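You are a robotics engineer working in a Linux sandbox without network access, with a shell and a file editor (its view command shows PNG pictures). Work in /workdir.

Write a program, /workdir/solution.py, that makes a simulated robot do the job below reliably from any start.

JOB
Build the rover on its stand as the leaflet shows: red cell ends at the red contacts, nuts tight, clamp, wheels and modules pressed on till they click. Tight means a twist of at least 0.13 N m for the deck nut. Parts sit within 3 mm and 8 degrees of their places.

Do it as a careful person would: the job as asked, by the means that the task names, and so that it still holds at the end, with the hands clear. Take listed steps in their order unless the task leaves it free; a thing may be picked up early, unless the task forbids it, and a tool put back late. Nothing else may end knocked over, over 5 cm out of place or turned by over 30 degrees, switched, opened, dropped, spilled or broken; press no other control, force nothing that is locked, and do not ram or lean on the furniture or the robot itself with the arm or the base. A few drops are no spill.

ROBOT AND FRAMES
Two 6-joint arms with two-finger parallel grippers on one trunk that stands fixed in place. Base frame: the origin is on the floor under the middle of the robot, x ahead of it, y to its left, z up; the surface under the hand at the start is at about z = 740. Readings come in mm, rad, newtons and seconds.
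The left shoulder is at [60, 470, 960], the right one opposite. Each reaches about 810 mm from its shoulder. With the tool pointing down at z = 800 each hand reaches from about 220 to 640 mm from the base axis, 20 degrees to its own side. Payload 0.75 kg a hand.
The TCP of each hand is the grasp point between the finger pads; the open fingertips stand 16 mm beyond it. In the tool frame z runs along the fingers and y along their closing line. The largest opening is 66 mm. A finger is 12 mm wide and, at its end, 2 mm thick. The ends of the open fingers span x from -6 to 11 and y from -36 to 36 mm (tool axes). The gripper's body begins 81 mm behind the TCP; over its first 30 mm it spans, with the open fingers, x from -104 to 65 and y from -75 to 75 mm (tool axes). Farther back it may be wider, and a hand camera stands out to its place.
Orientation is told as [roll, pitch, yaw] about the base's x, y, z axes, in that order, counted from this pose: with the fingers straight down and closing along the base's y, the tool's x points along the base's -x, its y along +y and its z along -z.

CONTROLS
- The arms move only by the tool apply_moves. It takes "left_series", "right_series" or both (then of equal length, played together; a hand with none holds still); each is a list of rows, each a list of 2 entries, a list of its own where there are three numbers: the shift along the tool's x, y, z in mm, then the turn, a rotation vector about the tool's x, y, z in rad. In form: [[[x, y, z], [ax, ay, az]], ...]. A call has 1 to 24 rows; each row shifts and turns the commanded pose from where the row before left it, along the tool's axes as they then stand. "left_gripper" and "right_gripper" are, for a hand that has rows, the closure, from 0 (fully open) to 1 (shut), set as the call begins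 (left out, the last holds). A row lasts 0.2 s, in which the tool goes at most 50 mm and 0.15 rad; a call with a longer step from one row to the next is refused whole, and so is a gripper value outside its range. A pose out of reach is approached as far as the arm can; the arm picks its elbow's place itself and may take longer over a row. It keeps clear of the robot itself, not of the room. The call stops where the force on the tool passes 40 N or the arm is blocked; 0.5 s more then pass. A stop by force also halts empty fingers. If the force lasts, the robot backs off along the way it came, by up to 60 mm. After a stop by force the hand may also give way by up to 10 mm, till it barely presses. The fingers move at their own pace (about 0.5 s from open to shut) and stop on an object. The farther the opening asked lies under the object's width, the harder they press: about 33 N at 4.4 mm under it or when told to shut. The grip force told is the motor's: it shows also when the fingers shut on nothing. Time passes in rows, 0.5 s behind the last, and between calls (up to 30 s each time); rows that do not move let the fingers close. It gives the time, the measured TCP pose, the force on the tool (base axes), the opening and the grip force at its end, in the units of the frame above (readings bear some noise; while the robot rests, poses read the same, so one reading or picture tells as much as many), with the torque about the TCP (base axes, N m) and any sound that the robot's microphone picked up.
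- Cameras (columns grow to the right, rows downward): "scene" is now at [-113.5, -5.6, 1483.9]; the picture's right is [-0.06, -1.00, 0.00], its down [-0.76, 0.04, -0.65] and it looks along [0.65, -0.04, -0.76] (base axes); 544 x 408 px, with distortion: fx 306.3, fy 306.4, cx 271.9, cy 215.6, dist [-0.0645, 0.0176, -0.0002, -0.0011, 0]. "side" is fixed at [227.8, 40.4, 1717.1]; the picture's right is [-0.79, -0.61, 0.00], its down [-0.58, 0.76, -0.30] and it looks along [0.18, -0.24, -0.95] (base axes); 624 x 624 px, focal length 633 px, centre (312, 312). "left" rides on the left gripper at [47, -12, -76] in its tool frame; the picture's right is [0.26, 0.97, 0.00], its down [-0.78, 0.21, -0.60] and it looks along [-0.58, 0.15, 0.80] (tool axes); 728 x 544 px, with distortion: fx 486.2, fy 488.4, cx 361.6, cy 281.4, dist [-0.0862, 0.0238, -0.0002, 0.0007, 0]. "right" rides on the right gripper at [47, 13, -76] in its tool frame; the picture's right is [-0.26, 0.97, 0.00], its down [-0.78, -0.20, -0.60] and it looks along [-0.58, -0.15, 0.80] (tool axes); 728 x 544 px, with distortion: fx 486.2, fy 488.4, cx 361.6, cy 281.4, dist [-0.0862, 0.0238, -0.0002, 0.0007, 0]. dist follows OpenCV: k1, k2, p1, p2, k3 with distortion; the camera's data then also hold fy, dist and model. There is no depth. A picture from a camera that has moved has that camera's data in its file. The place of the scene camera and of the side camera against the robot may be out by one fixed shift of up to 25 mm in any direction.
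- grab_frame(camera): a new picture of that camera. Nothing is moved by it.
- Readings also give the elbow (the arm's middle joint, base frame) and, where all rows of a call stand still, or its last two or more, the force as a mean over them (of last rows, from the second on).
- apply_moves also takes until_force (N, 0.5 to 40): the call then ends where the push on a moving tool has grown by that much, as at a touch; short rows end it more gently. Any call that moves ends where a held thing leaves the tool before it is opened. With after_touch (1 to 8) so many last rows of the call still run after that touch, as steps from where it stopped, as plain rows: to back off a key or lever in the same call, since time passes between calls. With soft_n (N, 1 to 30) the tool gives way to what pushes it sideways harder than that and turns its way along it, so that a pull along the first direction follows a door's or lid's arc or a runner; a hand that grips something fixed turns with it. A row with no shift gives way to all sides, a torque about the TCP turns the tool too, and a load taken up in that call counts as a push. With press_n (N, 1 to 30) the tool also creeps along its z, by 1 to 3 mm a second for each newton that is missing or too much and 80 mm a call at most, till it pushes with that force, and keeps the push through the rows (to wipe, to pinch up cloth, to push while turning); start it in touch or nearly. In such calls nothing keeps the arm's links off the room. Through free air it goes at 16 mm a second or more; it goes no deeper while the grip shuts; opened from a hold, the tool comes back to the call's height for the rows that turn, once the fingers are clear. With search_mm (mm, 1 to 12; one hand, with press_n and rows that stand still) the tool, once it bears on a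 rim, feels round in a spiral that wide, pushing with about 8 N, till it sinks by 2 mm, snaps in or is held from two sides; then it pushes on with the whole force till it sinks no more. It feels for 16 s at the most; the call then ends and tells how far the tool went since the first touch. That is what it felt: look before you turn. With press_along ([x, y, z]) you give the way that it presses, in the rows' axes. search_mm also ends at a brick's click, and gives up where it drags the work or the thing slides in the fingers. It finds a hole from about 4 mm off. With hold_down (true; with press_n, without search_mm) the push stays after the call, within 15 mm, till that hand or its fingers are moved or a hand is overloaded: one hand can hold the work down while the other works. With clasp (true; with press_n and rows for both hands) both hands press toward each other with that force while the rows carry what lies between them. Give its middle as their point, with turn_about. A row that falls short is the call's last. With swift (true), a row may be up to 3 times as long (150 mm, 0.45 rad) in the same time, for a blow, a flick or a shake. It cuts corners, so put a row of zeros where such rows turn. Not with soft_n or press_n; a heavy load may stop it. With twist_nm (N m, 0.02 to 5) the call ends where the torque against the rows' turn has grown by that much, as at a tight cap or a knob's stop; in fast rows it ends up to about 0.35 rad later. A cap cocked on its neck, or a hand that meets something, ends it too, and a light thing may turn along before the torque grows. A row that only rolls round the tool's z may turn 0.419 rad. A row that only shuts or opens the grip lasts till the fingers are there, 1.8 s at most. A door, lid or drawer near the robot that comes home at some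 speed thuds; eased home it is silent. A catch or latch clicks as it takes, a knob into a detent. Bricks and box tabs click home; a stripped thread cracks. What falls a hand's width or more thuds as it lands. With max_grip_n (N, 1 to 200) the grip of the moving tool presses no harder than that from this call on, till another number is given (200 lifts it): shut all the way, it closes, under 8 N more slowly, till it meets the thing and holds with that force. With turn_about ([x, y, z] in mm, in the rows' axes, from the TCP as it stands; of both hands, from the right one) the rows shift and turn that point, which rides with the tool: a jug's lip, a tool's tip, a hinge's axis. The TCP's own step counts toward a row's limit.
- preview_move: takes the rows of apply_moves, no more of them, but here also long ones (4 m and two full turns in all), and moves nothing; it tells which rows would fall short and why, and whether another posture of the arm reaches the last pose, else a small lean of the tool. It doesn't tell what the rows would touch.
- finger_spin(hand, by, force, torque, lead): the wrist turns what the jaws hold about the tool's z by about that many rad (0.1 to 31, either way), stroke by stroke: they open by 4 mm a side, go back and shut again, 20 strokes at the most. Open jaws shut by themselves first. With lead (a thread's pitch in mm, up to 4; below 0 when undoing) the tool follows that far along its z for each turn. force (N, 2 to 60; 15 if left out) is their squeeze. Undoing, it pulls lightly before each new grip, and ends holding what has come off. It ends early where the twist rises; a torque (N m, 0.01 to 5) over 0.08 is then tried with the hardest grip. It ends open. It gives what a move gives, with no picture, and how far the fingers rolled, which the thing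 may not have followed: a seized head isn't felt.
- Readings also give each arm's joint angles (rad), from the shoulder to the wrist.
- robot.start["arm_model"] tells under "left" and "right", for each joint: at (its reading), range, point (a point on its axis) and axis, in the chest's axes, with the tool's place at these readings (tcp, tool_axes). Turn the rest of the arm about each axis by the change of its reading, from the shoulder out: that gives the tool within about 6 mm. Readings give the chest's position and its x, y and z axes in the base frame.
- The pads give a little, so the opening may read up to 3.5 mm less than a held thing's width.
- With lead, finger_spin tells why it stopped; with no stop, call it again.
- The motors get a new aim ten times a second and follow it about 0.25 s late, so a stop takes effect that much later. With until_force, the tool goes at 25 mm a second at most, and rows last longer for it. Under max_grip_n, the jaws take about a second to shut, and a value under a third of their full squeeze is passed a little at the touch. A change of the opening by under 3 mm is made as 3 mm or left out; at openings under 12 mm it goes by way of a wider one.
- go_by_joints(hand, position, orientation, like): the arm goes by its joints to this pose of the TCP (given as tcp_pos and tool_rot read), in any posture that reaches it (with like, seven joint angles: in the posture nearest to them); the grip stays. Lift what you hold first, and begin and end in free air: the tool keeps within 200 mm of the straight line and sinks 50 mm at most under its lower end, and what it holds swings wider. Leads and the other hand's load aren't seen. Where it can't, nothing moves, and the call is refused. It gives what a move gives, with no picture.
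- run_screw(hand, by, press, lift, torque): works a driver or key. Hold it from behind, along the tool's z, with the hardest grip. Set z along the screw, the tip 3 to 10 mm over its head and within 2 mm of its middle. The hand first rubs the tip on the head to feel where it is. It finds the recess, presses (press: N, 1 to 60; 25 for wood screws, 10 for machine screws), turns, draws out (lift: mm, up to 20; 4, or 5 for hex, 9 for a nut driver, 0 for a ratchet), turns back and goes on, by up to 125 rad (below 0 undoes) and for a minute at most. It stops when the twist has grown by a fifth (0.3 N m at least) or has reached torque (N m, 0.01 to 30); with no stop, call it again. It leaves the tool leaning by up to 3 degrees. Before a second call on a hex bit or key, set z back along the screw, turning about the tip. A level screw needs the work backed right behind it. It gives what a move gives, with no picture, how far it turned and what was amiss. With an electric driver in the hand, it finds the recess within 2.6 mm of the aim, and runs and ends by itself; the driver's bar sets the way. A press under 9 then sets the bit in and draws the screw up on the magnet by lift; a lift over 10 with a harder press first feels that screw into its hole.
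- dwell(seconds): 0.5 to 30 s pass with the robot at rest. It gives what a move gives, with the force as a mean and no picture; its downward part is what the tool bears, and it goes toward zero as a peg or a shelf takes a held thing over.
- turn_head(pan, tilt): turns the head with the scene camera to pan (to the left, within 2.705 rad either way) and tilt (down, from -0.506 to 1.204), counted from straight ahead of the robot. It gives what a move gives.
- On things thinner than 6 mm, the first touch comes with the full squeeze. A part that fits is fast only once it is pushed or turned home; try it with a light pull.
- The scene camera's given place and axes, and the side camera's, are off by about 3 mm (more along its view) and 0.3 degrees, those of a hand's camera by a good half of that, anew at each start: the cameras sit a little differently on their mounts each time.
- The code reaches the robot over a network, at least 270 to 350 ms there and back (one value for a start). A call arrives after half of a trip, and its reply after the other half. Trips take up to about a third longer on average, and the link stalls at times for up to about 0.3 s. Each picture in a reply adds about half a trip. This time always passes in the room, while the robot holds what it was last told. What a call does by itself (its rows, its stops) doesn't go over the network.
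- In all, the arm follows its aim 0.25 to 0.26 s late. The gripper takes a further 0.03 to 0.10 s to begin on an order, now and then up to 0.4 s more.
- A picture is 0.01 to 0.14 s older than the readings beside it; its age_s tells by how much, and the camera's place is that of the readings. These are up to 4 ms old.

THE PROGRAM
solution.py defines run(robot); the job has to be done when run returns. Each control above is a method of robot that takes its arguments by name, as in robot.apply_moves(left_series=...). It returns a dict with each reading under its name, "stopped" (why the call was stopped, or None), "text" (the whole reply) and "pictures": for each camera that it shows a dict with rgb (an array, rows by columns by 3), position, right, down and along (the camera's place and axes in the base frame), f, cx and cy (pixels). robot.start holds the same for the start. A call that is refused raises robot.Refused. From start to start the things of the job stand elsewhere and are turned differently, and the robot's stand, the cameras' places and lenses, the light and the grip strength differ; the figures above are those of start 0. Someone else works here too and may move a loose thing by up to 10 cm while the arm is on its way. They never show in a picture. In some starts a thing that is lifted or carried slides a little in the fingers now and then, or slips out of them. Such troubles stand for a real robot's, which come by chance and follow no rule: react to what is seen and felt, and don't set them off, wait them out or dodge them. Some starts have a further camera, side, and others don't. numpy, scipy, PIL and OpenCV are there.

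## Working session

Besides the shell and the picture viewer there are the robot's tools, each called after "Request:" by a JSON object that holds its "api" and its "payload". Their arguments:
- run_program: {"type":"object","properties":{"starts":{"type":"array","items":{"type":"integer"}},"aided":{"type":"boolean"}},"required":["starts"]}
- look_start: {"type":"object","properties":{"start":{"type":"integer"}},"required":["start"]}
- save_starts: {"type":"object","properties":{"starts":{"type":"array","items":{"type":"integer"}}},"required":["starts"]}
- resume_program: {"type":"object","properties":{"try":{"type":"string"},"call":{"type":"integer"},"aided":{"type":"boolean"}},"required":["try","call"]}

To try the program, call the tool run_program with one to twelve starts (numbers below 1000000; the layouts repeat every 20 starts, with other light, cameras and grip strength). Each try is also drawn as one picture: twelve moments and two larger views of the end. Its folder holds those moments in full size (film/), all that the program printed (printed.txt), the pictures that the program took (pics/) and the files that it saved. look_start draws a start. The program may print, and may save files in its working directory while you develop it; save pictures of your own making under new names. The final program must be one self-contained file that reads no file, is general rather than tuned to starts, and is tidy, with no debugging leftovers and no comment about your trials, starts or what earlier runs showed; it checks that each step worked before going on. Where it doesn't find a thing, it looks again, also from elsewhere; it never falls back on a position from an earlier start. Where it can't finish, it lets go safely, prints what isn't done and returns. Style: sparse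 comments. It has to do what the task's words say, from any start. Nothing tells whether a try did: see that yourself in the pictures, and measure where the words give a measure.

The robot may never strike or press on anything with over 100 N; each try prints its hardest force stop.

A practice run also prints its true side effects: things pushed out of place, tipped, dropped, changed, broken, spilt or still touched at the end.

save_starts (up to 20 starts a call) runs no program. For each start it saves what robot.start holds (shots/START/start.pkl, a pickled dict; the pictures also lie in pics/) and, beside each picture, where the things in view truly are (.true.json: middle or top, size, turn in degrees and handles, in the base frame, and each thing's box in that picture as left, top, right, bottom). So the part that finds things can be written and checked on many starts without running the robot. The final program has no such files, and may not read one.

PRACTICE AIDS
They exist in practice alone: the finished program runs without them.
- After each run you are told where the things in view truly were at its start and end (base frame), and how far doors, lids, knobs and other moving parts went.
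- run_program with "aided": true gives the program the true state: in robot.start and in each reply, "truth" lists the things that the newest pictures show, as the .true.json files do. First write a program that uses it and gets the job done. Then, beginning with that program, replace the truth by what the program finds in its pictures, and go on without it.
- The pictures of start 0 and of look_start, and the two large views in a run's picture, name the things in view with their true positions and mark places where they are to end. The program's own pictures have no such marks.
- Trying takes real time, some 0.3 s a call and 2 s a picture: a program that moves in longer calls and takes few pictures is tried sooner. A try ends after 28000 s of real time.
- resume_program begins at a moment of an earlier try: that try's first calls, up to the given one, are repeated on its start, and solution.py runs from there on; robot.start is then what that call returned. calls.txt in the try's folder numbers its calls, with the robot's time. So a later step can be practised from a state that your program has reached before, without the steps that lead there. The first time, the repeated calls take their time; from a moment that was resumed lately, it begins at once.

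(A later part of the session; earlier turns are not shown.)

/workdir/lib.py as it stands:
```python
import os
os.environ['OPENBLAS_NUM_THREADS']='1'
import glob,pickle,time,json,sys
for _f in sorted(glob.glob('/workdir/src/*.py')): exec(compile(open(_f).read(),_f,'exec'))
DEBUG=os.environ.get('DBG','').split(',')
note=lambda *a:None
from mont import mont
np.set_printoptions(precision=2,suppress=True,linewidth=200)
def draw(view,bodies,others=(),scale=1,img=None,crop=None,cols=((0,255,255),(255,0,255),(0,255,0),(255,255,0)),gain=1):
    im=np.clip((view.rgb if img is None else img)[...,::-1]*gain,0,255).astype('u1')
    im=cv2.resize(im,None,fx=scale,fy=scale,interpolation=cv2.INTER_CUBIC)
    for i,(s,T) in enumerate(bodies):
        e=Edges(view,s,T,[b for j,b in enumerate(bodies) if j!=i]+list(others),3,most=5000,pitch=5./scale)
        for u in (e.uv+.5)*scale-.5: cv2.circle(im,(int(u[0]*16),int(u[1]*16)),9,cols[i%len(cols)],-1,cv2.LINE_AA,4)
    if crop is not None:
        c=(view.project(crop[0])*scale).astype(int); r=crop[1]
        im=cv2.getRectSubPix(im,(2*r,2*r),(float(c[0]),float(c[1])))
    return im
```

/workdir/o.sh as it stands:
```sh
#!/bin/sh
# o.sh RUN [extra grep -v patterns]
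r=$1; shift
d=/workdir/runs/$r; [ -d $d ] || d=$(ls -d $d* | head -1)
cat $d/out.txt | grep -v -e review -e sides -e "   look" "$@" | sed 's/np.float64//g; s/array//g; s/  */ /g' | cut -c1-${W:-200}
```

Request:
{"api": "run_program", "payload": {"starts": [201,205,209,211,212,216,217,219,210,218,203,202], "aided": true}}

```text
start 201: the program ran to its end; ended at 2953 s after 1421 calls; force stops 0; side effects: none; picture: runs/034_start201/film.png
truly, at the start (base frame, mm): gear motor middle [396.0, 109.0, 759.0], turned 167.0 degrees; rover cell middle [476.0, 110.0, 757.0], turned 10.0 degrees; gear motor middle [396.0, -189.0, 759.0], turned 13.0 degrees; rover cell middle [516.0, 110.0, 757.0], turned -170.0 degrees; deck spacer middle [502.0, -296.0, 765.0], turned -16.0 degrees; deck spacer middle [313.0, -373.0, 765.0], turned -1.0 degrees; deck spacer middle [452.0, -282.0, 765.0], turned 70.0 degrees; deck spacer middle [406.0, -442.0, 757.0], turned -56.0 degrees; rover deck middle [433.0, 235.0, 772.0], turned -90.0 degrees; rover wheel middle [322.0, 102.0, 774.0], turned 75.0 degrees; rover wheel middle [322.0, -182.0, 774.0], turned 106.0 degrees; motor clamp middle [493.0, -167.0, 753.0], turned 75.0 degrees; deck nut middle [362.0, -250.0, 754.0], turned -90.0 degrees; deck nut middle [350.0, -398.0, 750.0], turned -33.0 degrees; deck nut middle [314.0, -250.0, 754.0], turned -90.0 degrees; deck nut middle [314.0, -300.0, 754.0], turned -90.0 degrees
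truly, at the end (base frame, mm): gear motor middle [440.0, 10.0, 783.0], turned 90.0 degrees; rover cell middle [391.0, -39.0, 781.0], turned 180.0 degrees; gear motor middle [439.0, -89.0, 783.0], turned 89.0 degrees; rover cell middle [355.0, -39.0, 781.0], turned 0.0 degrees; deck spacer middle [484.0, -5.0, 789.0], turned -57.0 degrees; deck spacer middle [338.0, -83.0, 789.0], turned 161.0 degrees; deck spacer middle [484.0, -74.0, 789.0], turned 9.0 degrees; deck spacer middle [339.0, 5.0, 789.0], turned 8.0 degrees; rover deck middle [411.0, -40.0, 818.0], turned -91.0 degrees; rover wheel middle [456.0, 26.0, 783.0], turned 90.0 degrees; rover wheel middle [455.0, -106.0, 783.0], turned 85.0 degrees; motor clamp middle [455.0, -40.0, 799.0], turned 89.0 degrees; deck nut middle [484.0, -74.0, 815.0], turned 111.0 degrees; deck nut middle [339.0, 5.0, 815.0], turned 103.0 degrees; deck nut middle [485.0, -6.0, 815.0], turned 33.0 degrees; deck nut middle [338.0, -83.0, 815.0], turned 32.0 degrees
Once more: the motor was not where it should be.
Once more: the clamp lay otherwise.
Once more: stopped in row 4 (left hand): the held thing left the tool; the commanded pose is now the measured one.

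start 205: the program ran to its end; ended at 4422 s after 2042 calls; force stops 0; side effects: none; picture: runs/034_start205/film.png
truly, at the start (base frame, mm): gear motor middle [446.0, 109.0, 759.0], turned 167.0 degrees; rover cell middle [526.0, 110.0, 757.0], turned 24.0 degrees; gear motor middle [446.0, -189.0, 759.0], turned 12.0 degrees; rover cell middle [566.0, 110.0, 757.0], turned -156.0 degrees; deck spacer middle [349.0, -282.0, 765.0], turned 175.0 degrees; deck spacer middle [471.0, -382.0, 765.0], turned -39.0 degrees; deck spacer middle [408.0, -284.0, 765.0], turned 150.0 degrees; deck spacer middle [355.0, -419.0, 757.0], turned 131.0 degrees; rover deck middle [483.0, 235.0, 772.0], turned -90.0 degrees; rover wheel middle [372.0, 102.0, 774.0], turned 84.0 degrees; rover wheel middle [372.0, -182.0, 774.0], turned 97.0 degrees; motor clamp middle [560.0, -205.0, 753.0], turned -90.0 degrees; deck nut middle [465.0, -272.0, 754.0], turned -178.0 degrees; deck nut middle [450.0, -333.0, 754.0], turned 65.0 degrees; deck nut middle [364.0, -250.0, 754.0], turned -90.0 degrees; deck nut middle [342.0, -368.0, 754.0], turned 21.0 degrees
truly, at the end (base frame, mm): gear motor middle [490.0, 10.0, 783.0], turned 90.0 degrees; rover cell middle [441.0, -39.0, 781.0], turned 179.0 degrees; gear motor middle [489.0, -89.0, 783.0], turned 88.0 degrees; rover cell middle [405.0, -39.0, 781.0], turned 0.0 degrees; deck spacer middle [535.0, -7.0, 789.0], turned -128.0 degrees; deck spacer middle [388.0, -83.0, 789.0], turned 78.0 degrees; deck spacer middle [535.0, -75.0, 789.0], turned -140.0 degrees; deck spacer middle [389.0, 5.0, 789.0], turned -74.0 degrees; rover deck middle [461.0, -40.0, 818.0], turned -91.0 degrees; rover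 wheel middle [506.0, 26.0, 783.0], turned 107.0 degrees; rover wheel middle [504.0, -106.0, 783.0], turned 95.0 degrees; motor clamp middle [506.0, -40.0, 799.0], turned -90.0 degrees; deck nut middle [534.0, -74.0, 815.0], turned 114.0 degrees; deck nut middle [535.0, -6.0, 815.0], turned -1.0 degrees; deck nut middle [627.0, -7.0, 746.0], turned 93.0 degrees; deck nut middle [388.0, -83.0, 815.0], turned -180.0 degrees
Once more: the nut was not where it should be.
Once more: no nut is to be seen.
Once more: no nut is to be seen.
Once more: no nut is to be seen.
Once more: no nut is to be seen.
Once more: no nut is to be seen.
Once more: no nut is to be seen.
Once more: no nut is to be seen.
Once more: no nut is to be seen.
Once more: no nut is to be seen.
Once more: no nut is to be seen.
Once more: no nut is to be seen.
Once more: no nut is to be seen.

start 209: the program ran to its end; ended at 2473 s after 1178 calls; force stops 0; side effects: none; picture: runs/034_start209/film.png
truly, at the start (base frame, mm): gear motor middle [396.0, 9.0, 759.0], turned 167.0 degrees; rover cell middle [476.0, 10.0, 757.0], turned 13.0 degrees; gear motor middle [396.0, -289.0, 759.0], turned 13.0 degrees; rover cell middle [516.0, 10.0, 757.0], turned -167.0 degrees; deck spacer middle [535.0, -352.0, 765.0], turned -51.0 degrees; deck spacer middle [421.0, -536.0, 757.0], turned 98.0 degrees; deck spacer middle [497.0, -356.0, 765.0], turned -162.0 degrees; deck spacer middle [398.0, -500.0, 757.0], turned -52.0 degrees; rover deck middle [433.0, 135.0, 772.0], turned -90.0 degrees; rover wheel middle [322.0, 2.0, 774.0], turned 69.0 degrees; rover wheel middle [322.0, -282.0, 774.0], turned 114.0 degrees; motor clamp middle [516.0, -281.0, 753.0], turned -49.0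 degrees; deck nut middle [338.0, -389.0, 754.0], turned 6.0 degrees; deck nut middle [393.0, -408.0, 754.0], turned -38.0 degrees; deck nut middle [277.0, -333.0, 754.0], turned 11.0 degrees; deck nut middle [290.0, -409.0, 754.0], turned 85.0 degrees
truly, at the end (base frame, mm): gear motor middle [440.0, -90.0, 783.0], turned 90.0 degrees; rover cell middle [391.0, -139.0, 781.0], turned 179.0 degrees; gear motor middle [439.0, -189.0, 783.0], turned 89.0 degrees; rover cell middle [355.0, -138.0, 781.0], turned 4.0 degrees; deck spacer middle [485.0, -106.0, 789.0], turned -97.0 degrees; deck spacer middle [339.0, -94.0, 789.0], turned -142.0 degrees; deck spacer middle [484.0, -174.0, 789.0], turned -42.0 degrees; deck spacer middle [338.0, -182.0, 789.0], turned -37.0 degrees; rover deck middle [411.0, -138.0, 818.0], turned -91.0 degrees; rover wheel middle [456.0, -74.0, 783.0], turned 174.0 degrees; rover wheel middle [455.0, -205.0, 783.0], turned 93.0 degrees; motor clamp middle [455.0, -140.0, 799.0], turned -91.0 degrees; deck nut middle [338.0, -182.0, 815.0], turned 113.0 degrees; deck nut middle [484.0, -174.0, 815.0], turned 177.0 degrees; deck nut middle [485.0, -106.0, 815.0], turned -90.0 degrees; deck nut middle [339.0, -94.0, 815.0], turned 158.0 degrees
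Once more: the right arm has not got where it was sent.
Once more: the nut lay otherwise.

start 211: the program ran to its end; ended at 2717 s after 1315 calls; force stops 0; side effects: none; picture: runs/034_start211/film.png
truly, at the start (base frame, mm): gear motor middle [396.0, 159.0, 759.0], turned 167.0 degrees; rover cell middle [476.0, 160.0, 757.0], turned 8.0 degrees; gear motor middle [396.0, -139.0, 759.0], turned 13.0 degrees; rover cell middle [516.0, 160.0, 757.0], turned -172.0 degrees; deck spacer middle [499.0, -204.0, 765.0], turned -108.0 degrees; deck spacer middle [461.0, -400.0, 757.0], turned 30.0 degrees; deck spacer middle [516.0, -265.0, 765.0], turned -38.0 degrees; deck spacer middle [434.0, -254.0, 765.0], turned -9.0 degrees; rover deck middle [433.0, 285.0, 772.0], turned -90.0 degrees; rover wheel middle [322.0, 152.0, 774.0], turned 69.0 degrees; rover wheel middle [322.0, -132.0, 774.0], turned 113.0 degrees; motor clamp middle [494.0, -131.0, 753.0], turned 127.0 degrees; deck nut middle [362.0, -200.0, 754.0], turned -90.0 degrees; deck nut middle [313.0, -379.0, 746.0], turned 177.0 degrees; deck nut middle [280.0, -203.0, 754.0], turned 119.0 degrees; deck nut middle [295.0, -310.0, 754.0], turned -5.0 degrees
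truly, at the end (base frame, mm): gear motor middle [440.0, 60.0, 783.0], turned 89.0 degrees; rover cell middle [390.0, 11.0, 781.0], turned -176.0 degrees; gear motor middle [438.0, -40.0, 783.0], turned 89.0 degrees; rover cell middle [354.0, 11.0, 781.0], turned -1.0 degrees; deck spacer middle [484.0, -24.0, 789.0], turned -148.0 degrees; deck spacer middle [339.0, 56.0, 789.0], turned 162.0 degrees; deck spacer middle [337.0, -33.0, 789.0], turned -69.0 degrees; deck spacer middle [484.0, 44.0, 789.0], turned 5.0 degrees; rover deck middle [411.0, 10.0, 818.0], turned -90.0 degrees; rover wheel middle [456.0, 76.0, 783.0], turned 72.0 degrees; rover wheel middle [454.0, -56.0, 783.0], turned 80.0 degrees; motor clamp middle [455.0, 10.0, 799.0], turned -91.0 degrees; deck nut middle [484.0, -24.0, 815.0], turned -77.0 degrees; deck nut middle [339.0, 55.0, 815.0], turned -104.0 degrees; deck nut middle [485.0, 44.0, 815.0], turned -87.0 degrees; deck nut middle [338.0, -33.0, 815.0], turned -115.0 degrees

start 212: the program ran to its end; ended at 3066 s after 1480 calls; force stops 0; side effects: none; picture: runs/034_start212/film.png
truly, at the start (base frame, mm): gear motor middle [446.0, 59.0, 759.0], turned 167.0 degrees; rover cell middle [526.0, 60.0, 757.0], turned 18.0 degrees; gear motor middle [446.0, -239.0, 759.0], turned 13.0 degrees; rover cell middle [566.0, 60.0, 757.0], turned -162.0 degrees; deck spacer middle [543.0, -285.0, 765.0], turned -22.0 degrees; deck spacer middle [434.0, -460.0, 757.0], turned 107.0 degrees; deck spacer middle [326.0, -320.0, 765.0], turned -89.0 degrees; deck spacer middle [507.0, -424.0, 765.0], turned 144.0 degrees; rover deck middle [483.0, 185.0, 772.0], turned -90.0 degrees; rover wheel middle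 [372.0, 52.0, 774.0], turned 81.0 degrees; rover wheel middle [372.0, -232.0, 774.0], turned 100.0 degrees; motor clamp middle [430.0, -175.0, 753.0], turned -6.0 degrees; deck nut middle [412.0, -300.0, 754.0], turned -90.0 degrees; deck nut middle [412.0, -350.0, 754.0], turned -90.0 degrees; deck nut middle [364.0, -300.0, 754.0], turned -90.0 degrees; deck nut middle [364.0, -387.0, 754.0], turned -91.0 degrees
truly, at the end (base frame, mm): gear motor middle [489.0, -40.0, 783.0], turned 90.0 degrees; rover cell middle [440.0, -89.0, 781.0], turned 173.0 degrees; gear motor middle [488.0, -139.0, 783.0], turned 89.0 degrees; rover cell middle [404.0, -88.0, 781.0], turned 0.0 degrees; deck spacer middle [533.0, -124.0, 789.0], turned -68.0 degrees; deck spacer middle [389.0, -45.0, 789.0], turned -79.0 degrees; deck spacer middle [534.0, -56.0, 789.0], turned -28.0 degrees; deck spacer middle [388.0, -132.0, 789.0], turned -113.0 degrees; rover deck middle [461.0, -90.0, 818.0], turned -90.0 degrees; rover wheel middle [505.0, -24.0, 783.0], turned 177.0 degrees; rover wheel middle [504.0, -156.0, 783.0], turned 111.0 degrees; motor clamp middle [505.0, -90.0, 799.0], turned -90.0 degrees; deck nut middle [534.0, -124.0, 815.0], turned 145.0 degrees; deck nut middle [388.0, -133.0, 815.0], turned 29.0 degrees; deck nut middle [534.0, -56.0, 815.0], turned 140.0 degrees; deck nut middle [389.0, -45.0, 815.0], turned -150.0 degrees
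Once more: the fingers came off the nut.

start 216: the program ran to its end; ended at 2625 s after 1234 calls; force stops 0; side effects: none; picture: runs/034_start216/film.png
truly, at the start (base frame, mm): gear motor middle [446.0, 159.0, 759.0], turned 167.0 degrees; rover cell middle [526.0, 160.0, 757.0], turned 5.0 degrees; gear motor middle [446.0, -139.0, 759.0], turned 13.0 degrees; rover cell middle [566.0, 160.0, 757.0], turned -175.0 degrees; deck spacer middle [502.0, -230.0, 765.0], turned -48.0 degrees; deck spacer middle [535.0, -245.0, 765.0], turned 0.0 degrees; deck spacer middle [571.0, -267.0, 765.0], turned 164.0 degrees; deck spacer middle [469.0, -389.0, 757.0], turned 7.0 degrees; rover deck middle [483.0, 285.0, 772.0], turned -90.0 degrees; rover wheel middle [372.0, 152.0, 774.0], turned 66.0 degrees; rover wheel middle [372.0, -132.0, 774.0], turned 116.0 degrees; motor clamp middle [560.0, -155.0, 753.0], turned -90.0 degrees; deck nut middle [412.0, -200.0, 754.0], turned -90.0 degrees; deck nut middle [414.0, -282.0, 754.0], turned 145.0 degrees; deck nut middle [362.0, -186.0, 754.0], turned -136.0 degrees; deck nut middle [349.0, -267.0, 754.0], turned 1.0 degrees
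truly, at the end (base frame, mm): gear motor middle [489.0, 60.0, 783.0], turned 90.0 degrees; rover cell middle [440.0, 11.0, 781.0], turned 179.0 degrees; gear motor middle [489.0, -39.0, 783.0], turned 90.0 degrees; rover cell middle [405.0, 11.0, 781.0], turned 0.0 degrees; deck spacer middle [535.0, -23.0, 789.0], turned -106.0 degrees; deck spacer middle [534.0, 44.0, 789.0], turned -165.0 degrees; deck spacer middle [389.0, -34.0, 789.0], turned -80.0 degrees; deck spacer middle [389.0, 54.0, 789.0], turned -157.0 degrees; rover deck middle [461.0, 10.0, 818.0], turned -90.0 degrees; rover wheel middle [505.0, 76.0, 783.0], turned 83.0 degrees; rover wheel middle [505.0, -55.0, 783.0], turned 56.0 degrees; motor clamp middle [506.0, 10.0, 799.0], turned -90.0 degrees; deck nut middle [535.0, -24.0, 815.0], turned 134.0 degrees; deck nut middle [388.0, 54.0, 815.0], turned -86.0 degrees; deck nut middle [534.0, 44.0, 815.0], turned 63.0 degrees; deck nut middle [389.0, -34.0, 815.0], turned 84.0 degrees

start 217: the program ran to its end; ended at 2807 s after 1346 calls; force stops 0; side effects: none; picture: runs/034_start217/film.png
truly, at the start (base frame, mm): gear motor middle [446.0, 9.0, 759.0], turned 167.0 degrees; rover cell middle [526.0, 10.0, 757.0], turned 7.0 degrees; gear motor middle [446.0, -289.0, 759.0], turned 13.0 degrees; rover cell middle [566.0, 10.0, 757.0], turned -173.0 degrees; deck spacer middle [546.0, -414.0, 765.0], turned -121.0 degrees; deck spacer middle [375.0, -474.0, 765.0], turned -40.0 degrees; deck spacer middle [504.0, -374.0, 765.0], turned 51.0 degrees; deck spacer middle [428.0, -542.0, 757.0], turned 162.0 degrees; rover deck middle [483.0, 135.0, 772.0], turned -90.0 degrees; rover wheel middle [372.0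, 2.0, 774.0], turned 74.0 degrees; rover wheel middle [372.0, -282.0, 774.0], turned 108.0 degrees; motor clamp middle [548.0, -270.0, 753.0], turned 17.0 degrees; deck nut middle [412.0, -350.0, 754.0], turned -90.0 degrees; deck nut middle [445.0, -404.0, 754.0], turned -23.0 degrees; deck nut middle [341.0, -350.0, 754.0], turned -13.0 degrees; deck nut middle [333.0, -440.0, 754.0], turned -109.0 degrees
truly, at the end (base frame, mm): gear motor middle [492.0, -89.0, 783.0], turned 89.0 degrees; rover cell middle [442.0, -137.0, 781.0], turned 179.0 degrees; gear motor middle [490.0, -188.0, 783.0], turned 89.0 degrees; rover cell middle [406.0, -137.0, 781.0], turned -1.0 degrees; deck spacer middle [536.0, -105.0, 789.0], turned -144.0 degrees; deck spacer middle [390.0, -182.0, 789.0], turned 141.0 degrees; deck spacer middle [536.0, -173.0, 789.0], turned 113.0 degrees; deck spacer middle [391.0, -93.0, 789.0], turned 52.0 degrees; rover deck middle [462.0, -139.0, 818.0], turned -91.0 degrees; rover wheel middle [508.0, -73.0, 783.0], turned 177.0 degrees; rover wheel middle [506.0, -205.0, 783.0], turned 130.0 degrees; motor clamp middle [507.0, -139.0, 799.0], turned 90.0 degrees; deck nut middle [536.0, -173.0, 815.0], turned 144.0 degrees; deck nut middle [537.0, -105.0, 815.0], turned -158.0 degrees; deck nut middle [390.0, -181.0, 815.0], turned -22.0 degrees; deck nut middle [391.0, -93.0, 815.0], turned -116.0 degrees
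Once more: the right arm has not got where it was sent.
Once more: the right arm has not got where it was sent.
Once more: the driver was not where it should be.

start 219: the program ran to its end; ended at 3822 s after 1837 calls; force stops 0; side effects: none; picture: runs/034_start219/film.png
truly, at the start (base frame, mm): gear motor middle [446.0, 109.0, 759.0], turned 167.0 degrees; rover cell middle [526.0, 110.0, 757.0], turned 9.0 degrees; gear motor middle [446.0, -189.0, 759.0], turned 13.0 degrees; rover cell middle [566.0, 110.0, 757.0], turned -171.0 degrees; deck spacer middle [563.0, -345.0, 765.0], turned 55.0 degrees; deck spacer middle [419.0, -397.0, 757.0], turned 45.0 degrees; deck spacer middle [575.0, -297.0, 765.0], turned -31.0 degrees; deck spacer middle [479.0, -443.0, 757.0], turned -158.0 degrees; rover deck middle [483.0, 235.0, 772.0], turned -90.0 degrees; rover wheel middle [372.0, 102.0, 774.0], turned 67.0 degrees; rover wheel middle [372.0, -182.0, 774.0], turned 116.0 degrees; motor clamp middle [530.0, -180.0, 753.0], turned -70.0 degrees; deck nut middle [435.0, -248.0, 754.0], turned 3.0 degrees; deck nut middle [470.0, -397.0, 750.0], turned -12.0 degrees; deck nut middle [375.0, -247.0, 754.0], turned -15.0 degrees; deck nut middle [380.0, -399.0, 748.0], turned 78.0 degrees
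truly, at the end (base frame, mm): gear motor middle [490.0, 10.0, 783.0], turned 90.0 degrees; rover cell middle [441.0, -39.0, 781.0], turned 180.0 degrees; gear motor middle [490.0, -89.0, 783.0], turned 89.0 degrees; rover cell middle [405.0, -38.0, 781.0], turned -1.0 degrees; deck spacer middle [535.0, -74.0, 789.0], turned 31.0 degrees; deck spacer middle [536.0, -6.0, 789.0], turned 131.0 degrees; deck spacer middle [390.0, 6.0, 789.0], turned 82.0 degrees; deck spacer middle [389.0, -82.0, 789.0], turned 81.0 degrees; rover deck middle [461.0, -39.0, 818.0], turned -91.0 degrees; rover wheel middle [507.0, 26.0, 783.0], turned 72.0 degrees; rover wheel middle [506.0, -105.0, 783.0], turned 112.0 degrees; motor clamp middle [506.0, -39.0, 799.0], turned -90.0 degrees; deck nut middle [535.0, -74.0, 815.0], turned -52.0 degrees; deck nut middle [390.0, 6.0, 815.0], turned -124.0 degrees; deck nut middle [535.0, -6.0, 815.0], turned -164.0 degrees; deck nut middle [389.0, -82.0, 815.0], turned 86.0 degrees
Once more: stopped in row 5 (right hand): the held thing left the tool; the commanded pose is now the measured one.
Once more: the spacer was not where it should be.
Once more: the spacer was not where it should be.
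Once more: the nut lay otherwise.
Once more: the nut lay otherwise.
Once more: the nut was not where it should be.
Once more: the nut was not where it should be.
Once more: the nut was not where it should be.

start 210: the program ran to its end; ended at 3034 s after 1447 calls; force stops 0; side effects: none; picture: runs/034_start210/film.png
truly, at the start (base frame, mm): gear motor middle [546.0, 159.0, 759.0], turned 167.0 degrees; rover cell middle [626.0, 160.0, 757.0], turned 9.0 degrees; gear motor middle [546.0, -139.0, 759.0], turned 13.0 degrees; rover cell middle [666.0, 160.0, 757.0], turned -171.0 degrees; deck spacer middle [667.0, -251.0, 765.0], turned 25.0 degrees; deck spacer middle [604.0, -349.0, 757.0], turned 156.0 degrees; deck spacer middle [455.0, -183.0, 765.0], turned 124.0 degrees; deck spacer middle [520.0, -312.0, 765.0], turned 26.0 degrees; rover deck middle [583.0, 285.0, 772.0], turned -90.0 degrees; rover wheel middle [472.0, 152.0, 774.0], turned 77.0 degrees; rover wheel middle [472.0, -132.0, 774.0], turned 104.0 degrees; motor clamp middle [633.0, -105.0, 753.0], turned -132.0 degrees; deck nut middle [514.0, -189.0, 754.0], turned 77.0 degrees; deck nut middle [525.0, -265.0, 754.0], turned 165.0 degrees; deck nut middle [472.0, -233.0, 754.0], turned -55.0 degrees; deck nut middle [449.0, -328.0, 754.0], turned -44.0 degrees
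truly, at the end (base frame, mm): gear motor middle [566.0, 51.0, 783.0], turned 92.0 degrees; rover cell middle [518.0, 1.0, 781.0], turned 179.0 degrees; gear motor middle [569.0, -48.0, 783.0], turned 91.0 degrees; rover cell middle [482.0, 0.0, 781.0], turned -179.0 degrees; deck spacer middle [613.0, -31.0, 789.0], turned -15.0 degrees; deck spacer middle [466.0, 43.0, 789.0], turned -166.0 degrees; deck spacer middle [612.0, 37.0, 789.0], turned 97.0 degrees; deck spacer middle [468.0, -45.0, 789.0], turned 88.0 degrees; rover deck middle [539.0, 0.0, 818.0], turned -89.0 degrees; rover wheel middle [582.0, 68.0, 783.0], turned 123.0 degrees; rover wheel middle [586.0, -64.0, 783.0], turned 113.0 degrees; motor clamp middle [584.0, 2.0, 799.0], turned -89.0 degrees; deck nut middle [614.0, -31.0, 815.0], turned -92.0 degrees; deck nut middle [468.0, -45.0, 815.0], turned 122.0 degrees; deck nut middle [612.0, 37.0, 815.0], turned 38.0 degrees; deck nut middle [466.0, 43.0, 815.0], turned 18.0 degrees
Once more: the motor was not where it should be.

start 218: the program ran to its end; ended at 3644 s after 1731 calls; force stops 1, the hardest at 48 N; side effects: none; picture: runs/034_start218/film.png
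truly, at the start (base frame, mm): gear motor middle [546.0, 159.0, 759.0], turned 167.0 degrees; rover cell middle [626.0, 160.0, 757.0], turned 13.0 degrees; gear motor middle [546.0, -139.0, 759.0], turned 13.0 degrees; rover cell middle [666.0, 160.0, 757.0], turned -167.0 degrees; deck spacer middle [549.0, -204.0, 765.0], turned 166.0 degrees; deck spacer middle [509.0, -303.0, 765.0], turned 92.0 degrees; deck spacer middle [584.0, -180.0, 765.0], turned 8.0 degrees; deck spacer middle [533.0, -365.0, 746.0], turned -179.0 degrees; rover deck middle [583.0, 285.0, 772.0], turned -90.0 degrees; rover wheel middle [472.0, 152.0, 774.0], turned 78.0 degrees; rover wheel middle [472.0, -132.0, 774.0], turned 103.0 degrees; motor clamp middle [669.0, -122.0, 753.0], turned 103.0 degrees; deck nut middle [512.0, -200.0, 754.0], turned -90.0 degrees; deck nut middle [512.0, -250.0, 754.0], turned -90.0 degrees; deck nut middle [464.0, -200.0, 754.0], turned -90.0 degrees; deck nut middle [464.0, -250.0, 754.0], turned -90.0 degrees
truly, at the end (base frame, mm): gear motor middle [583.0, 59.0, 783.0], turned 89.0 degrees; rover cell middle [533.0, 11.0, 781.0], turned -1.0 degrees; gear motor middle [581.0, -40.0, 783.0], turned 89.0 degrees; rover cell middle [497.0, 11.0, 781.0], turned 179.0 degrees; deck spacer middle [627.0, 43.0, 789.0], turned 144.0 degrees; deck spacer middle [480.0, -33.0, 789.0], turned 149.0 degrees; deck spacer middle [626.0, -25.0, 789.0], turned -53.0 degrees; deck spacer middle [481.0, 55.0, 789.0], turned -127.0 degrees; rover deck middle [553.0, 10.0, 818.0], turned -91.0 degrees; rover wheel middle [599.0, 75.0, 783.0], turned 77.0 degrees; rover wheel middle [597.0, -57.0, 783.0], turned 128.0 degrees; motor clamp middle [598.0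, 9.0, 799.0], turned 89.0 degrees; deck nut middle [626.0, -25.0, 815.0], turned 115.0 degrees; deck nut middle [481.0, 55.0, 815.0], turned 119.0 degrees; deck nut middle [627.0, 43.0, 815.0], turned 95.0 degrees; deck nut middle [480.0, -33.0, 815.0], turned 38.0 degrees
Once more: the motor was not where it should be.
Once more: stopped in row 4 (left hand): the force on the tool passed its limit at 48 N (the readings are from after the stop); the commanded pose is now the measured one.

start 203: the program ran to its end; ended at 2544 s after 1218 calls; force stops 0; side effects: none; picture: runs/034_start203/film.png
truly, at the start (base frame, mm): gear motor middle [396.0, 209.0, 759.0], turned 167.0 degrees; rover cell middle [476.0, 210.0, 757.0], turned 9.0 degrees; gear motor middle [396.0, -89.0, 759.0], turned 13.0 degrees; rover cell middle [516.0, 210.0, 757.0], turned -171.0 degrees; deck spacer middle [523.0, -176.0, 765.0], turned -88.0 degrees; deck spacer middle [374.0, -288.0, 765.0], turned -16.0 degrees; deck spacer middle [420.0, -155.0, 765.0], turned -90.0 degrees; deck spacer middle [398.0, -322.0, 757.0], turned -61.0 degrees; rover deck middle [433.0, 335.0, 772.0], turned -90.0 degrees; rover wheel middle [322.0, 202.0, 774.0], turned 73.0 degrees; rover wheel middle [322.0, -82.0, 774.0], turned 109.0 degrees; motor clamp middle [541.0, 17.0, 753.0], turned 85.0 degrees; deck nut middle [362.0, -150.0, 754.0], turned -90.0 degrees; deck nut middle [392.0, -221.0, 754.0], turned -97.0 degrees; deck nut middle [314.0, -150.0, 754.0], turned -90.0 degrees; deck nut middle [314.0, -200.0, 754.0], turned -90.0 degrees
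truly, at the end (base frame, mm): gear motor middle [438.0, 110.0, 783.0], turned 168.0 degrees; rover cell middle [476.0, 210.0, 757.0], turned 9.0 degrees; gear motor middle [438.0, 11.0, 783.0], turned 12.0 degrees; rover cell middle [516.0, 210.0, 757.0], turned -171.0 degrees; deck spacer middle [523.0, -176.0, 765.0], turned -88.0 degrees; deck spacer middle [374.0, -288.0, 765.0], turned -16.0 degrees; deck spacer middle [420.0, -155.0, 765.0], turned -90.0 degrees; deck spacer middle [398.0, -322.0, 757.0], turned -61.0 degrees; rover deck middle [433.0, 335.0, 772.0], turned -90.0 degrees; rover wheel middle [322.0, 202.0, 774.0], turned 71.0 degrees; rover wheel middle [322.0, -82.0, 774.0], turned 111.0 degrees; motor clamp middle [574.0, 26.0, 745.0], turned 87.0 degrees; deck nut middle [362.0, -150.0, 754.0], turned -90.0 degrees; deck nut middle [392.0, -221.0, 754.0], turned -97.0 degrees; deck nut middle [314.0, -150.0, 754.0], turned -90.0 degrees; deck nut middle [314.0, -200.0, 754.0], turned -90.0 degrees
Once more: the clamp was not where it should be.
Once more: no clamp is to be seen.
Once more: no clamp is to be seen.
Once more: no clamp is to be seen.
Once more: no clamp is to be seen.
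Once more: no clamp is to be seen.
Once more: no clamp is to be seen.
Once more: no clamp is to be seen.
Once more: no clamp is to be seen.
Once more: no clamp is to be seen.
Once more: no clamp is to be seen.
Once more: no clamp is to be seen.

start 202: the program ran to its end; ended at 3288 s after 1610 calls; force stops 1, the hardest at 41 N; side effects: none; picture: runs/034_start202/film.png
truly, at the start (base frame, mm): gear motor middle [496.0, 59.0, 759.0], turned 167.0 degrees; rover cell middle [576.0, 60.0, 757.0], turned 3.0 degrees; gear motor middle [496.0, -239.0, 759.0], turned 13.0 degrees; rover cell middle [616.0, 60.0, 757.0], turned -177.0 degrees; deck spacer middle [628.0, -350.0, 765.0], turned -63.0 degrees; deck spacer middle [380.0, -396.0, 765.0], turned 78.0 degrees; deck spacer middle [378.0, -354.0, 765.0], turned -105.0 degrees; deck spacer middle [428.0, -395.0, 765.0], turned 165.0 degrees; rover deck middle [533.0, 185.0, 772.0], turned -90.0 degrees; rover wheel middle [422.0, 52.0, 774.0], turned 84.0 degrees; rover wheel middle [422.0, -232.0, 774.0], turned 96.0 degrees; motor clamp middle [597.0, -195.0, 753.0], turned 178.0 degrees; deck nut middle [548.0, -308.0, 754.0], turned 12.0 degrees; deck nut middle [467.0, -374.0, 754.0], turned 101.0 degrees; deck nut middle [414.0, -300.0, 754.0], turned -90.0 degrees; deck nut middle [414.0, -350.0, 754.0], turned -90.0 degrees
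truly, at the end (base frame, mm): gear motor middle [539.0, -40.0, 783.0], turned 90.0 degrees; rover cell middle [489.0, -89.0, 781.0], turned 180.0 degrees; gear motor middle [538.0, -140.0, 783.0], turned 89.0 degrees; rover cell middle [453.0, -89.0, 781.0], turned -1.0 degrees; deck spacer middle [583.0, -125.0, 789.0], turned -97.0 degrees; deck spacer middle [438.0, -45.0, 789.0], turned -100.0 degrees; deck spacer middle [583.0, -56.0, 789.0], turned 177.0 degrees; deck spacer middle [437.0, -133.0, 789.0], turned -77.0 degrees; rover deck middle [510.0, -90.0, 818.0], turned -90.0 degrees; rover wheel middle [555.0, -24.0, 783.0], turned 177.0 degrees; rover wheel middle [554.0, -156.0, 783.0], turned 91.0 degrees; motor clamp middle [555.0, -90.0, 799.0], turned -91.0 degrees; deck nut middle [583.0, -124.0, 815.0], turned -59.0 degrees; deck nut middle [438.0, -45.0, 815.0], turned 27.0 degrees; deck nut middle [584.0, -56.0, 815.0], turned 165.0 degrees; deck nut middle [437.0, -133.0, 815.0], turned 114.0 degrees
Once more: stopped in row 23 (right hand): the held thing left the tool; the commanded pose is now the measured one.
Once more: the cell was not where it should be.
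Once more: the right arm has not got where it was sent.
```

```bash
cd /workdir; grep -c "DONE" runs/034_*/out.txt | tr '\n' ' '; grep -h -e GAVE -e Traceback -e "offset" runs/034_*/out.txt | cut -c1-120; W=170 ./o.sh 034_start203 -e "  to " | sed -n '/saved 1 /,/no clamp/p' | head -40; grep -e review runs/034_start203/out.txt | grep clamp
```

```text
runs/034_start201/out.txt:20 runs/034_start202/out.txt:20 runs/034_start203/out.txt:2 runs/034_start205/out.txt:15 runs/034_start209/out.txt:20 runs/034_start210/out.txt:20 runs/034_start211/out.txt:20 runs/034_start212/out.txt:20 runs/034_start216/out.txt:20 runs/034_start217/out.txt:20 runs/034_start218/out.txt:20 runs/034_start219/out.txt:20 1419 offset 0.7290813403210206 centres [np.float64(-0.38822072482394243), np.float64(-0.4125280567524988)]
1608 offset 0.6322071801537844 centres [np.float64(0.7779110444033749), np.float64(-0.266390155625985)]
1216 GAVE UP the clamp could not be fitted
1216 offset 0.33136494646883674 centres [np.float64(1.0343366058946994), np.float64(-0.8906131999530762)]
2040 GAVE UP the nut could not be fitted
2040 offset 0.5015198089637927 centres [np.float64(-0.019090243655720034), np.float64(-0.48695504705236337)]
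1176 offset 0.43883352969427 centres [np.float64(-0.19032162371675806), np.float64(0.5651046471649217)]
1353 offset 101.47458900897281 centres [np.float64(0.6324388655143791), np.float64(0.07871183778735003)]
1313 offset 0.43427699405934483 centres [np.float64(-0.025961667157726895), np.float64(0.23242729321588368)]
1478 offset 0.816278977904998 centres [np.float64(0.30320457942134804), np.float64(0.007946508227007598)]
1232 offset 0.8836778295242347 centres [np.float64(-0.5529562176468615), np.float64(0.02031079285046858)]
1344 offset 2.2787212255518217 centres [np.float64(-0.7588399556210896), np.float64(0.018847786756974082)]
1573 offset 102.86861169391216 centres [np.float64(-0.41397470486519916), np.float64(0.22724989981406574)]
1835 offset 0.7665548016939473 centres [np.float64(-0.7136745096631669), np.float64(0.4061914940055323)]
131 == saved 1 call 131 real 283 cpu 43
131 plan clamp right True ((9.99101324187551), 0) -0.45 [ 0.05 0.5 -0.87] [-0. 0.5 -0.87] [43.88 0.33 51.1 ] [ -0. 24.36 -11.34]
142 at grasp [-0.57 0.07 -0.36 0. 0. 0. ] [-4. -3.8 1.7]
143 width 13.2 14.1
146 load 96 0.36 0.48 [ 0.08 0.13 -0.14 -1.69 -3.41 4.81] [ 1.11 0.24 -1.94 1.32 -48.95 10.03]
149 load 98 0.36 0.47 [ 0.08 0.08 -0.14 -1.15 -3. 4.48] [ 1.11 0.2 -1.9 2.61 -46.07 9.79]
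160 load 99 0.36 0.49 [ 0.15 0.03 -0.25 -0.97 -0.82 3.59] [ 1.2 0.21 -2.09 1.41 -25. 9.12]
167 load 99 0.37 0.48 [ 0.17 -0.05 -0.29 -0.92 -0.31 3.44] [ 1.35 0.17 -1.96 1.6 -16.69 8.03]
174 load 101 0.41 0.49 [ 0.11 -0.16 -0.19 -0.63 -2.1 3.77] [ 0.91 0.07 -1.69 4.63 -14.34 8.05]
176 load 102 0.43 0.50 [ 0.1 -0.18 -0.17 -1.03 -2.96 4.23] [ 0.8 0.02 -1.38 5.2 -18.85 7.22]
187 load 102 0.38 0.50 [ 0.16 -0.11 -0.28 -0.68 -0.36 3.1 ] [ 1.06 0.14 -1.77 2.96 -4.28 6.75]
194 load 100 0.40 0.49 [ 0.12 -0.15 -0.21 0.02 -0.23 2.27] [ 0.74 0.02 -1.28 6.33 -5.26 6.46]
201 load 99 0.40 0.50 [ 0.18 -0.1 -0.31 -0.24 1.69 2.09] [ 1.28 0.16 -1.62 3.36 6.23 6.34]
203 load 98 0.41 0.50 [ 0.15 -0.12 -0.27 -0.17 1.25 2.13] [ 1.07 0.17 -1.73 4.25 6.2 6.27]
214 load 99 0.40 0.50 [ 0.18 -0.1 -0.3 0.12 2.39 1.63] [ 1.08 0.15 -1.6 4.07 9.79 5.76]
221 load 100 0.40 0.50 [ 0.18 -0.1 -0.3 0.13 2.52 1.54] [ 0.97 0.15 -1.64 4.04 12.04 5.65]
228 load 97 0.46 0.49 [ 0.08 -0.15 -0.15 1.36 1.58 1. ] [ 0.68 0.06 -1.18 5.96 14.83 6.22]
231 load 96 0.37 0.50 [ 0.18 -0.02 -0.31 0.59 3.96 0.98] [ 0.89 0.22 -1.52 0.78 26.25 5.39]
331 TROUBLE the clamp was not where it should be
411 TROUBLE no clamp is to be seen
134 review clamp True 1.26 [ 0.02  0.01 -0.09 -0.    0.    0.  ]
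136 review clamp True 1.35 [-0.01 -0.05  0.   -0.   -0.    0.  ]
240 review clamp False 0.00 [ 0.    0.    0.   -0.04 -0.05 -0.09]
```

```bash
cd /workdir && W=170 ./o.sh 034_start205 -e "stroke " | sed -n '/saved 14 /,/no nut/p' | head -60
```

```text
1015 == saved 14 call 1015 real 1798 cpu 140
1018 mark 29 0.47 [ 0.59 0.5 -0. ]
1105 TROUBLE no nut is to be seen
```

```bash
cd /workdir && W=170 ./o.sh 034_start203 | sed -n '/^143 /,/^240/p' | awk 'NR<32 || NR>78' | head -70; W=170 ./o.sh 034_start205 -e "stroke " | grep -n -B32 "nut was not where" | cut -c1-170
```

```text
143 width 13.2 14.1
146 load 96 0.36 0.48 [ 0.08 0.13 -0.14 -1.69 -3.41 4.81] [ 1.11 0.24 -1.94 1.32 -48.95 10.03]
148 to 13.0 0.0 11.94 [0.15 0.7 0. ] [1. 0.7 1.3]
149 load 98 0.36 0.47 [ 0.08 0.08 -0.14 -1.15 -3. 4.48] [ 1.11 0.2 -1.9 2.61 -46.07 9.79]
150 to 10.5 0.0 11.18 [0.02 0.72 0. ] [-3.5 -3.1 1. ]
151 to 8.2 0.0 7.71 [-0.34 0.08 0. ] [-4.7 -4.2 0.7]
152 to 6.0 0.0 5.93 [-0.65 0.27 0. ] [-4.5 -4.4 -0.2]
153 to 3.5 0.0 6.01 [0.65 0.96 0. ] [-3.5 -2.4 2.1]
154 to 4.0 0.0 5.96 [0.91 1.19 0. ] [2.4 1.6 1. ]
155 to 4.5 0.7 6.04 [1.03 1.3 0. ] [-1. -0.7 3.4]
156 to 4.5 1.4 6.01 [0.83 1.1 0. ] [ 0.1 -0.6 3.4]
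157 to 4.5 2.1 5.97 [0.63 0.72 0. ] [-2.3 -1.9 3.7]
158 to 4.5 2.1 6.01 [0.46 0.69 0. ] [-0.5 0.2 3.9]
159 to 4.5 2.1 5.84 [1.61 2.12 0. ] [-0.6 -0.9 0.9]
160 load 99 0.36 0.49 [ 0.15 0.03 -0.25 -0.97 -0.82 3.59] [ 1.2 0.21 -2.09 1.41 -25. 9.12]
161 to 4.4 2.1 6.07 [1.1 1.64 0. ] [6.3 6. 5.2]
162 to 4.6 2.1 6.13 [ 0.16 -0.19 0. ] [-3.6 -2.5 3.1]
163 to 4.6 2.1 5.90 [0.44 1.3 0. ] [-3.9 -5.8 3.5]
164 to 4.4 2.1 5.98 [0.5 1.71 0. ] [2.5 3.8 4.6]
165 to 4.5 2.1 5.88 [1.44 0.89 0. ] [2. 2.8 2.5]
166 to 4.4 2.1 5.98 [1.52 0.88 0. ] [2.9 2.3 3.5]
167 load 99 0.37 0.48 [ 0.17 -0.05 -0.29 -0.92 -0.31 3.44] [ 1.35 0.17 -1.96 1.6 -16.69 8.03]
168 to 4.3 2.1 6.00 [0.87 0.42 0. ] [2.9 4.1 2.4]
169 to 4.5 2.1 6.10 [-1.32 2. 0. ] [-2.3 -2.5 0.6]
170 to 4.6 2.1 6.04 [-1.3 2.05 0. ] [4.8 5.9 2.7]
171 to 4.5 2.1 5.98 [ 1.15 -0.02 0. ] [-3.6 -3.5 1.3]
172 to 4.5 2.1 6.11 [1.13 0.23 0. ] [ 0.8 -0.8 1.7]
173 to 4.6 2.1 6.04 [0.14 0.91 0. ] [2.9 3.5 2.9]
174 load 101 0.41 0.49 [ 0.11 -0.16 -0.19 -0.63 -2.1 3.77] [ 0.91 0.07 -1.69 4.63 -14.34 8.05]
176 load 102 0.43 0.50 [ 0.1 -0.18 -0.17 -1.03 -2.96 4.23] [ 0.8 0.02 -1.38 5.2 -18.85 7.22]
177 to 10.5 0.0 9.50 [-0.46 0.31 0. ] [ 6. 6.6 -1.9]
226 to 5.1 2.1 6.46 [1.4 1.44 0. ] [3. 1. 8.8]
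227 to 5.0 2.1 6.15 [-0.34 -1.18 0. ] [ 4.8 5.6 -0.6]
228 load 97 0.46 0.49 [ 0.08 -0.15 -0.15 1.36 1.58 1. ] [ 0.68 0.06 -1.18 5.96 14.83 6.22]
231 load 96 0.37 0.50 [ 0.18 -0.02 -0.31 0.59 3.96 0.98] [ 0.89 0.22 -1.52 0.78 26.25 5.39]
331 TROUBLE the clamp was not where it should be
411 TROUBLE no clamp is to be seen
489 TROUBLE no clamp is to be seen
569 TROUBLE no clamp is to be seen
649 TROUBLE no clamp is to be seen
726 TROUBLE no clamp is to be seen
805 TROUBLE no clamp is to be seen
887 TROUBLE no clamp is to be seen
967 TROUBLE no clamp is to be seen
1052 TROUBLE no clamp is to be seen
1138 TROUBLE no clamp is to be seen
1216 TROUBLE no clamp is to be seen
1216 GAVE UP the clamp could not be fitted
1216 offset 0.33136494646883674 centres [(1.0343366058946994), (-0.8906131999530762)]
314-483 to 5.5 0.0 7.31 [0.72 0.81 0. ] [2.4 1.9 0.4]
315-484 to 3.2 0.0 3.83 [0.03 0.03 0. ] [2.6 0.7 0.1]
316-485 to 1.0 0.0 0.69 [-1.51 1.12 0. ] [-4.9 -3.1 1.3]
317-486 to -0.3 0.0 -0.50 [-0.84 0.82 0. ] [-4.5 -3.4 0.6]
318-488 mark 0 0.00 [0. 0. 0.]
319-488 load 71 0.51 0.51 [-0.4 -0.15 -0.38 0.18 -0.05 0.07] [-0.23 -0.12 -0.73 0.74 8.31 0.27]
320-488 seated False ((-0.22171290738393168), ([-0.11, 0.03, 0. ])) [ 3.3 2.2 -0.7]
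321-492 inspect (82, (0.42), ([-0.44, -0.26, 0. , -1.8 , 0.02, -0. ])) (71, (0.48), ([-0.46, -0.28, -0.07, -2.41, -2.32, -0.04]))
322-497 gauge 214 0.46 [-0.16 0.59 0.18]
323-591 gauge 217 0.46 [ 1.55 -0.29 0.34]
324-591 DONE nut
325-591 == saved 12 call 591 real 1048 cpu 95
326-594 mark 33 0.39 [ 0.51 0.66 -0. ]
327-594 plan nut right True ((0.7002658787522626), 0) 0.0 [-0.6 -0.09 -0.8 ] [ 0.56 0.32 -0.77] [73.86 33.62 73.9 ] [8.96 0. 7.54]
328-604 at grasp [-0.25 -0.63 -0.17 -0. -0. -0. ] [ 4.4 2. -1.3]
329-605 width 20.8 21.8
330-609 mark 0 0.00 [0. 0. 0.]
331-609 load 75 0.57 0.58 [ 0.06 -0.09 0.11 -0.51 -2.41 -0.43] [ 0.06 -0.09 0.16 -1.79 -15.44 -1.49]
332-611 to 8.0 0.0 7.75 [-0.18 -0.12 0. ] [-3.5 -3.8 1.2]
333-612 mark 0 0.00 [0. 0. 0.]
334-612 load 73 0.61 0.61 [ 0.03 -0.07 0.13 -0.47 -1.99 -0.4 ] [-0.18 -0.14 0.56 -1.4 -7. -1.17]
335-613 to 5.5 0.0 6.79 [ 0.13 -0.31 0. ] [-2.5 -3.8 0.5]
336-614 to 3.2 0.0 3.23 [ 0.29 -0.47 0. ] [-3.4 -4.1 0.6]
337-615 to 1.0 0.0 1.68 [0.67 0.66 0. ] [-2.7 -2.1 0.2]
338-616 to -0.3 0.0 1.04 [0.85 0.89 0. ] [0.9 0.9 2.1]
339-617 to -1.0 0.0 0.69 [1.18 1.03 0. ] [0.9 1.2 5.5]
340-619 mark 0 0.00 [0. 0. 0.]
341-619 load 73 0.57 0.56 [ 0.1 -0.05 0.19 -0.24 0.51 -0.2 ] [-0.02 -0.07 0.43 -0.91 7.66 -0.76]
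342-619 seated False ((1.513194121693246), ([3.45, 0.79, 0. ])) [ 2.9 2.8 -0.5]
343-623 inspect (108, (0.01), ([ 0.08, 0.01, -0.01, -0.07, 0.19, 0. ])) (107, (0.03), ([-3.57, 1.35, 1.55, 1.87, 14.83, -0.03]))
344-625 inspect (109, (0.01), ([ 0.09, 0. , -0.01, 0. , 0.05, 0. ])) (109, (0.07), ([-0.88, -2.7 , 1.08, -0.54, -9.29, -0.04]))
345-628 inspect (93, (0.01), ([ 0.04, -0.04, -0. , 0.02, 0.05, -0. ])) (93, (0.02), ([ 0.96, -1.49, -0.23, 7.05, 4.63, 0. ]))
346:728 TROUBLE the nut was not where it should be
```

```bash
cd /workdir && ./py show.py 034_start203 146 149 174 231 240 -z 1.2 -r 270 -c 3
```

```text
(no output)
```

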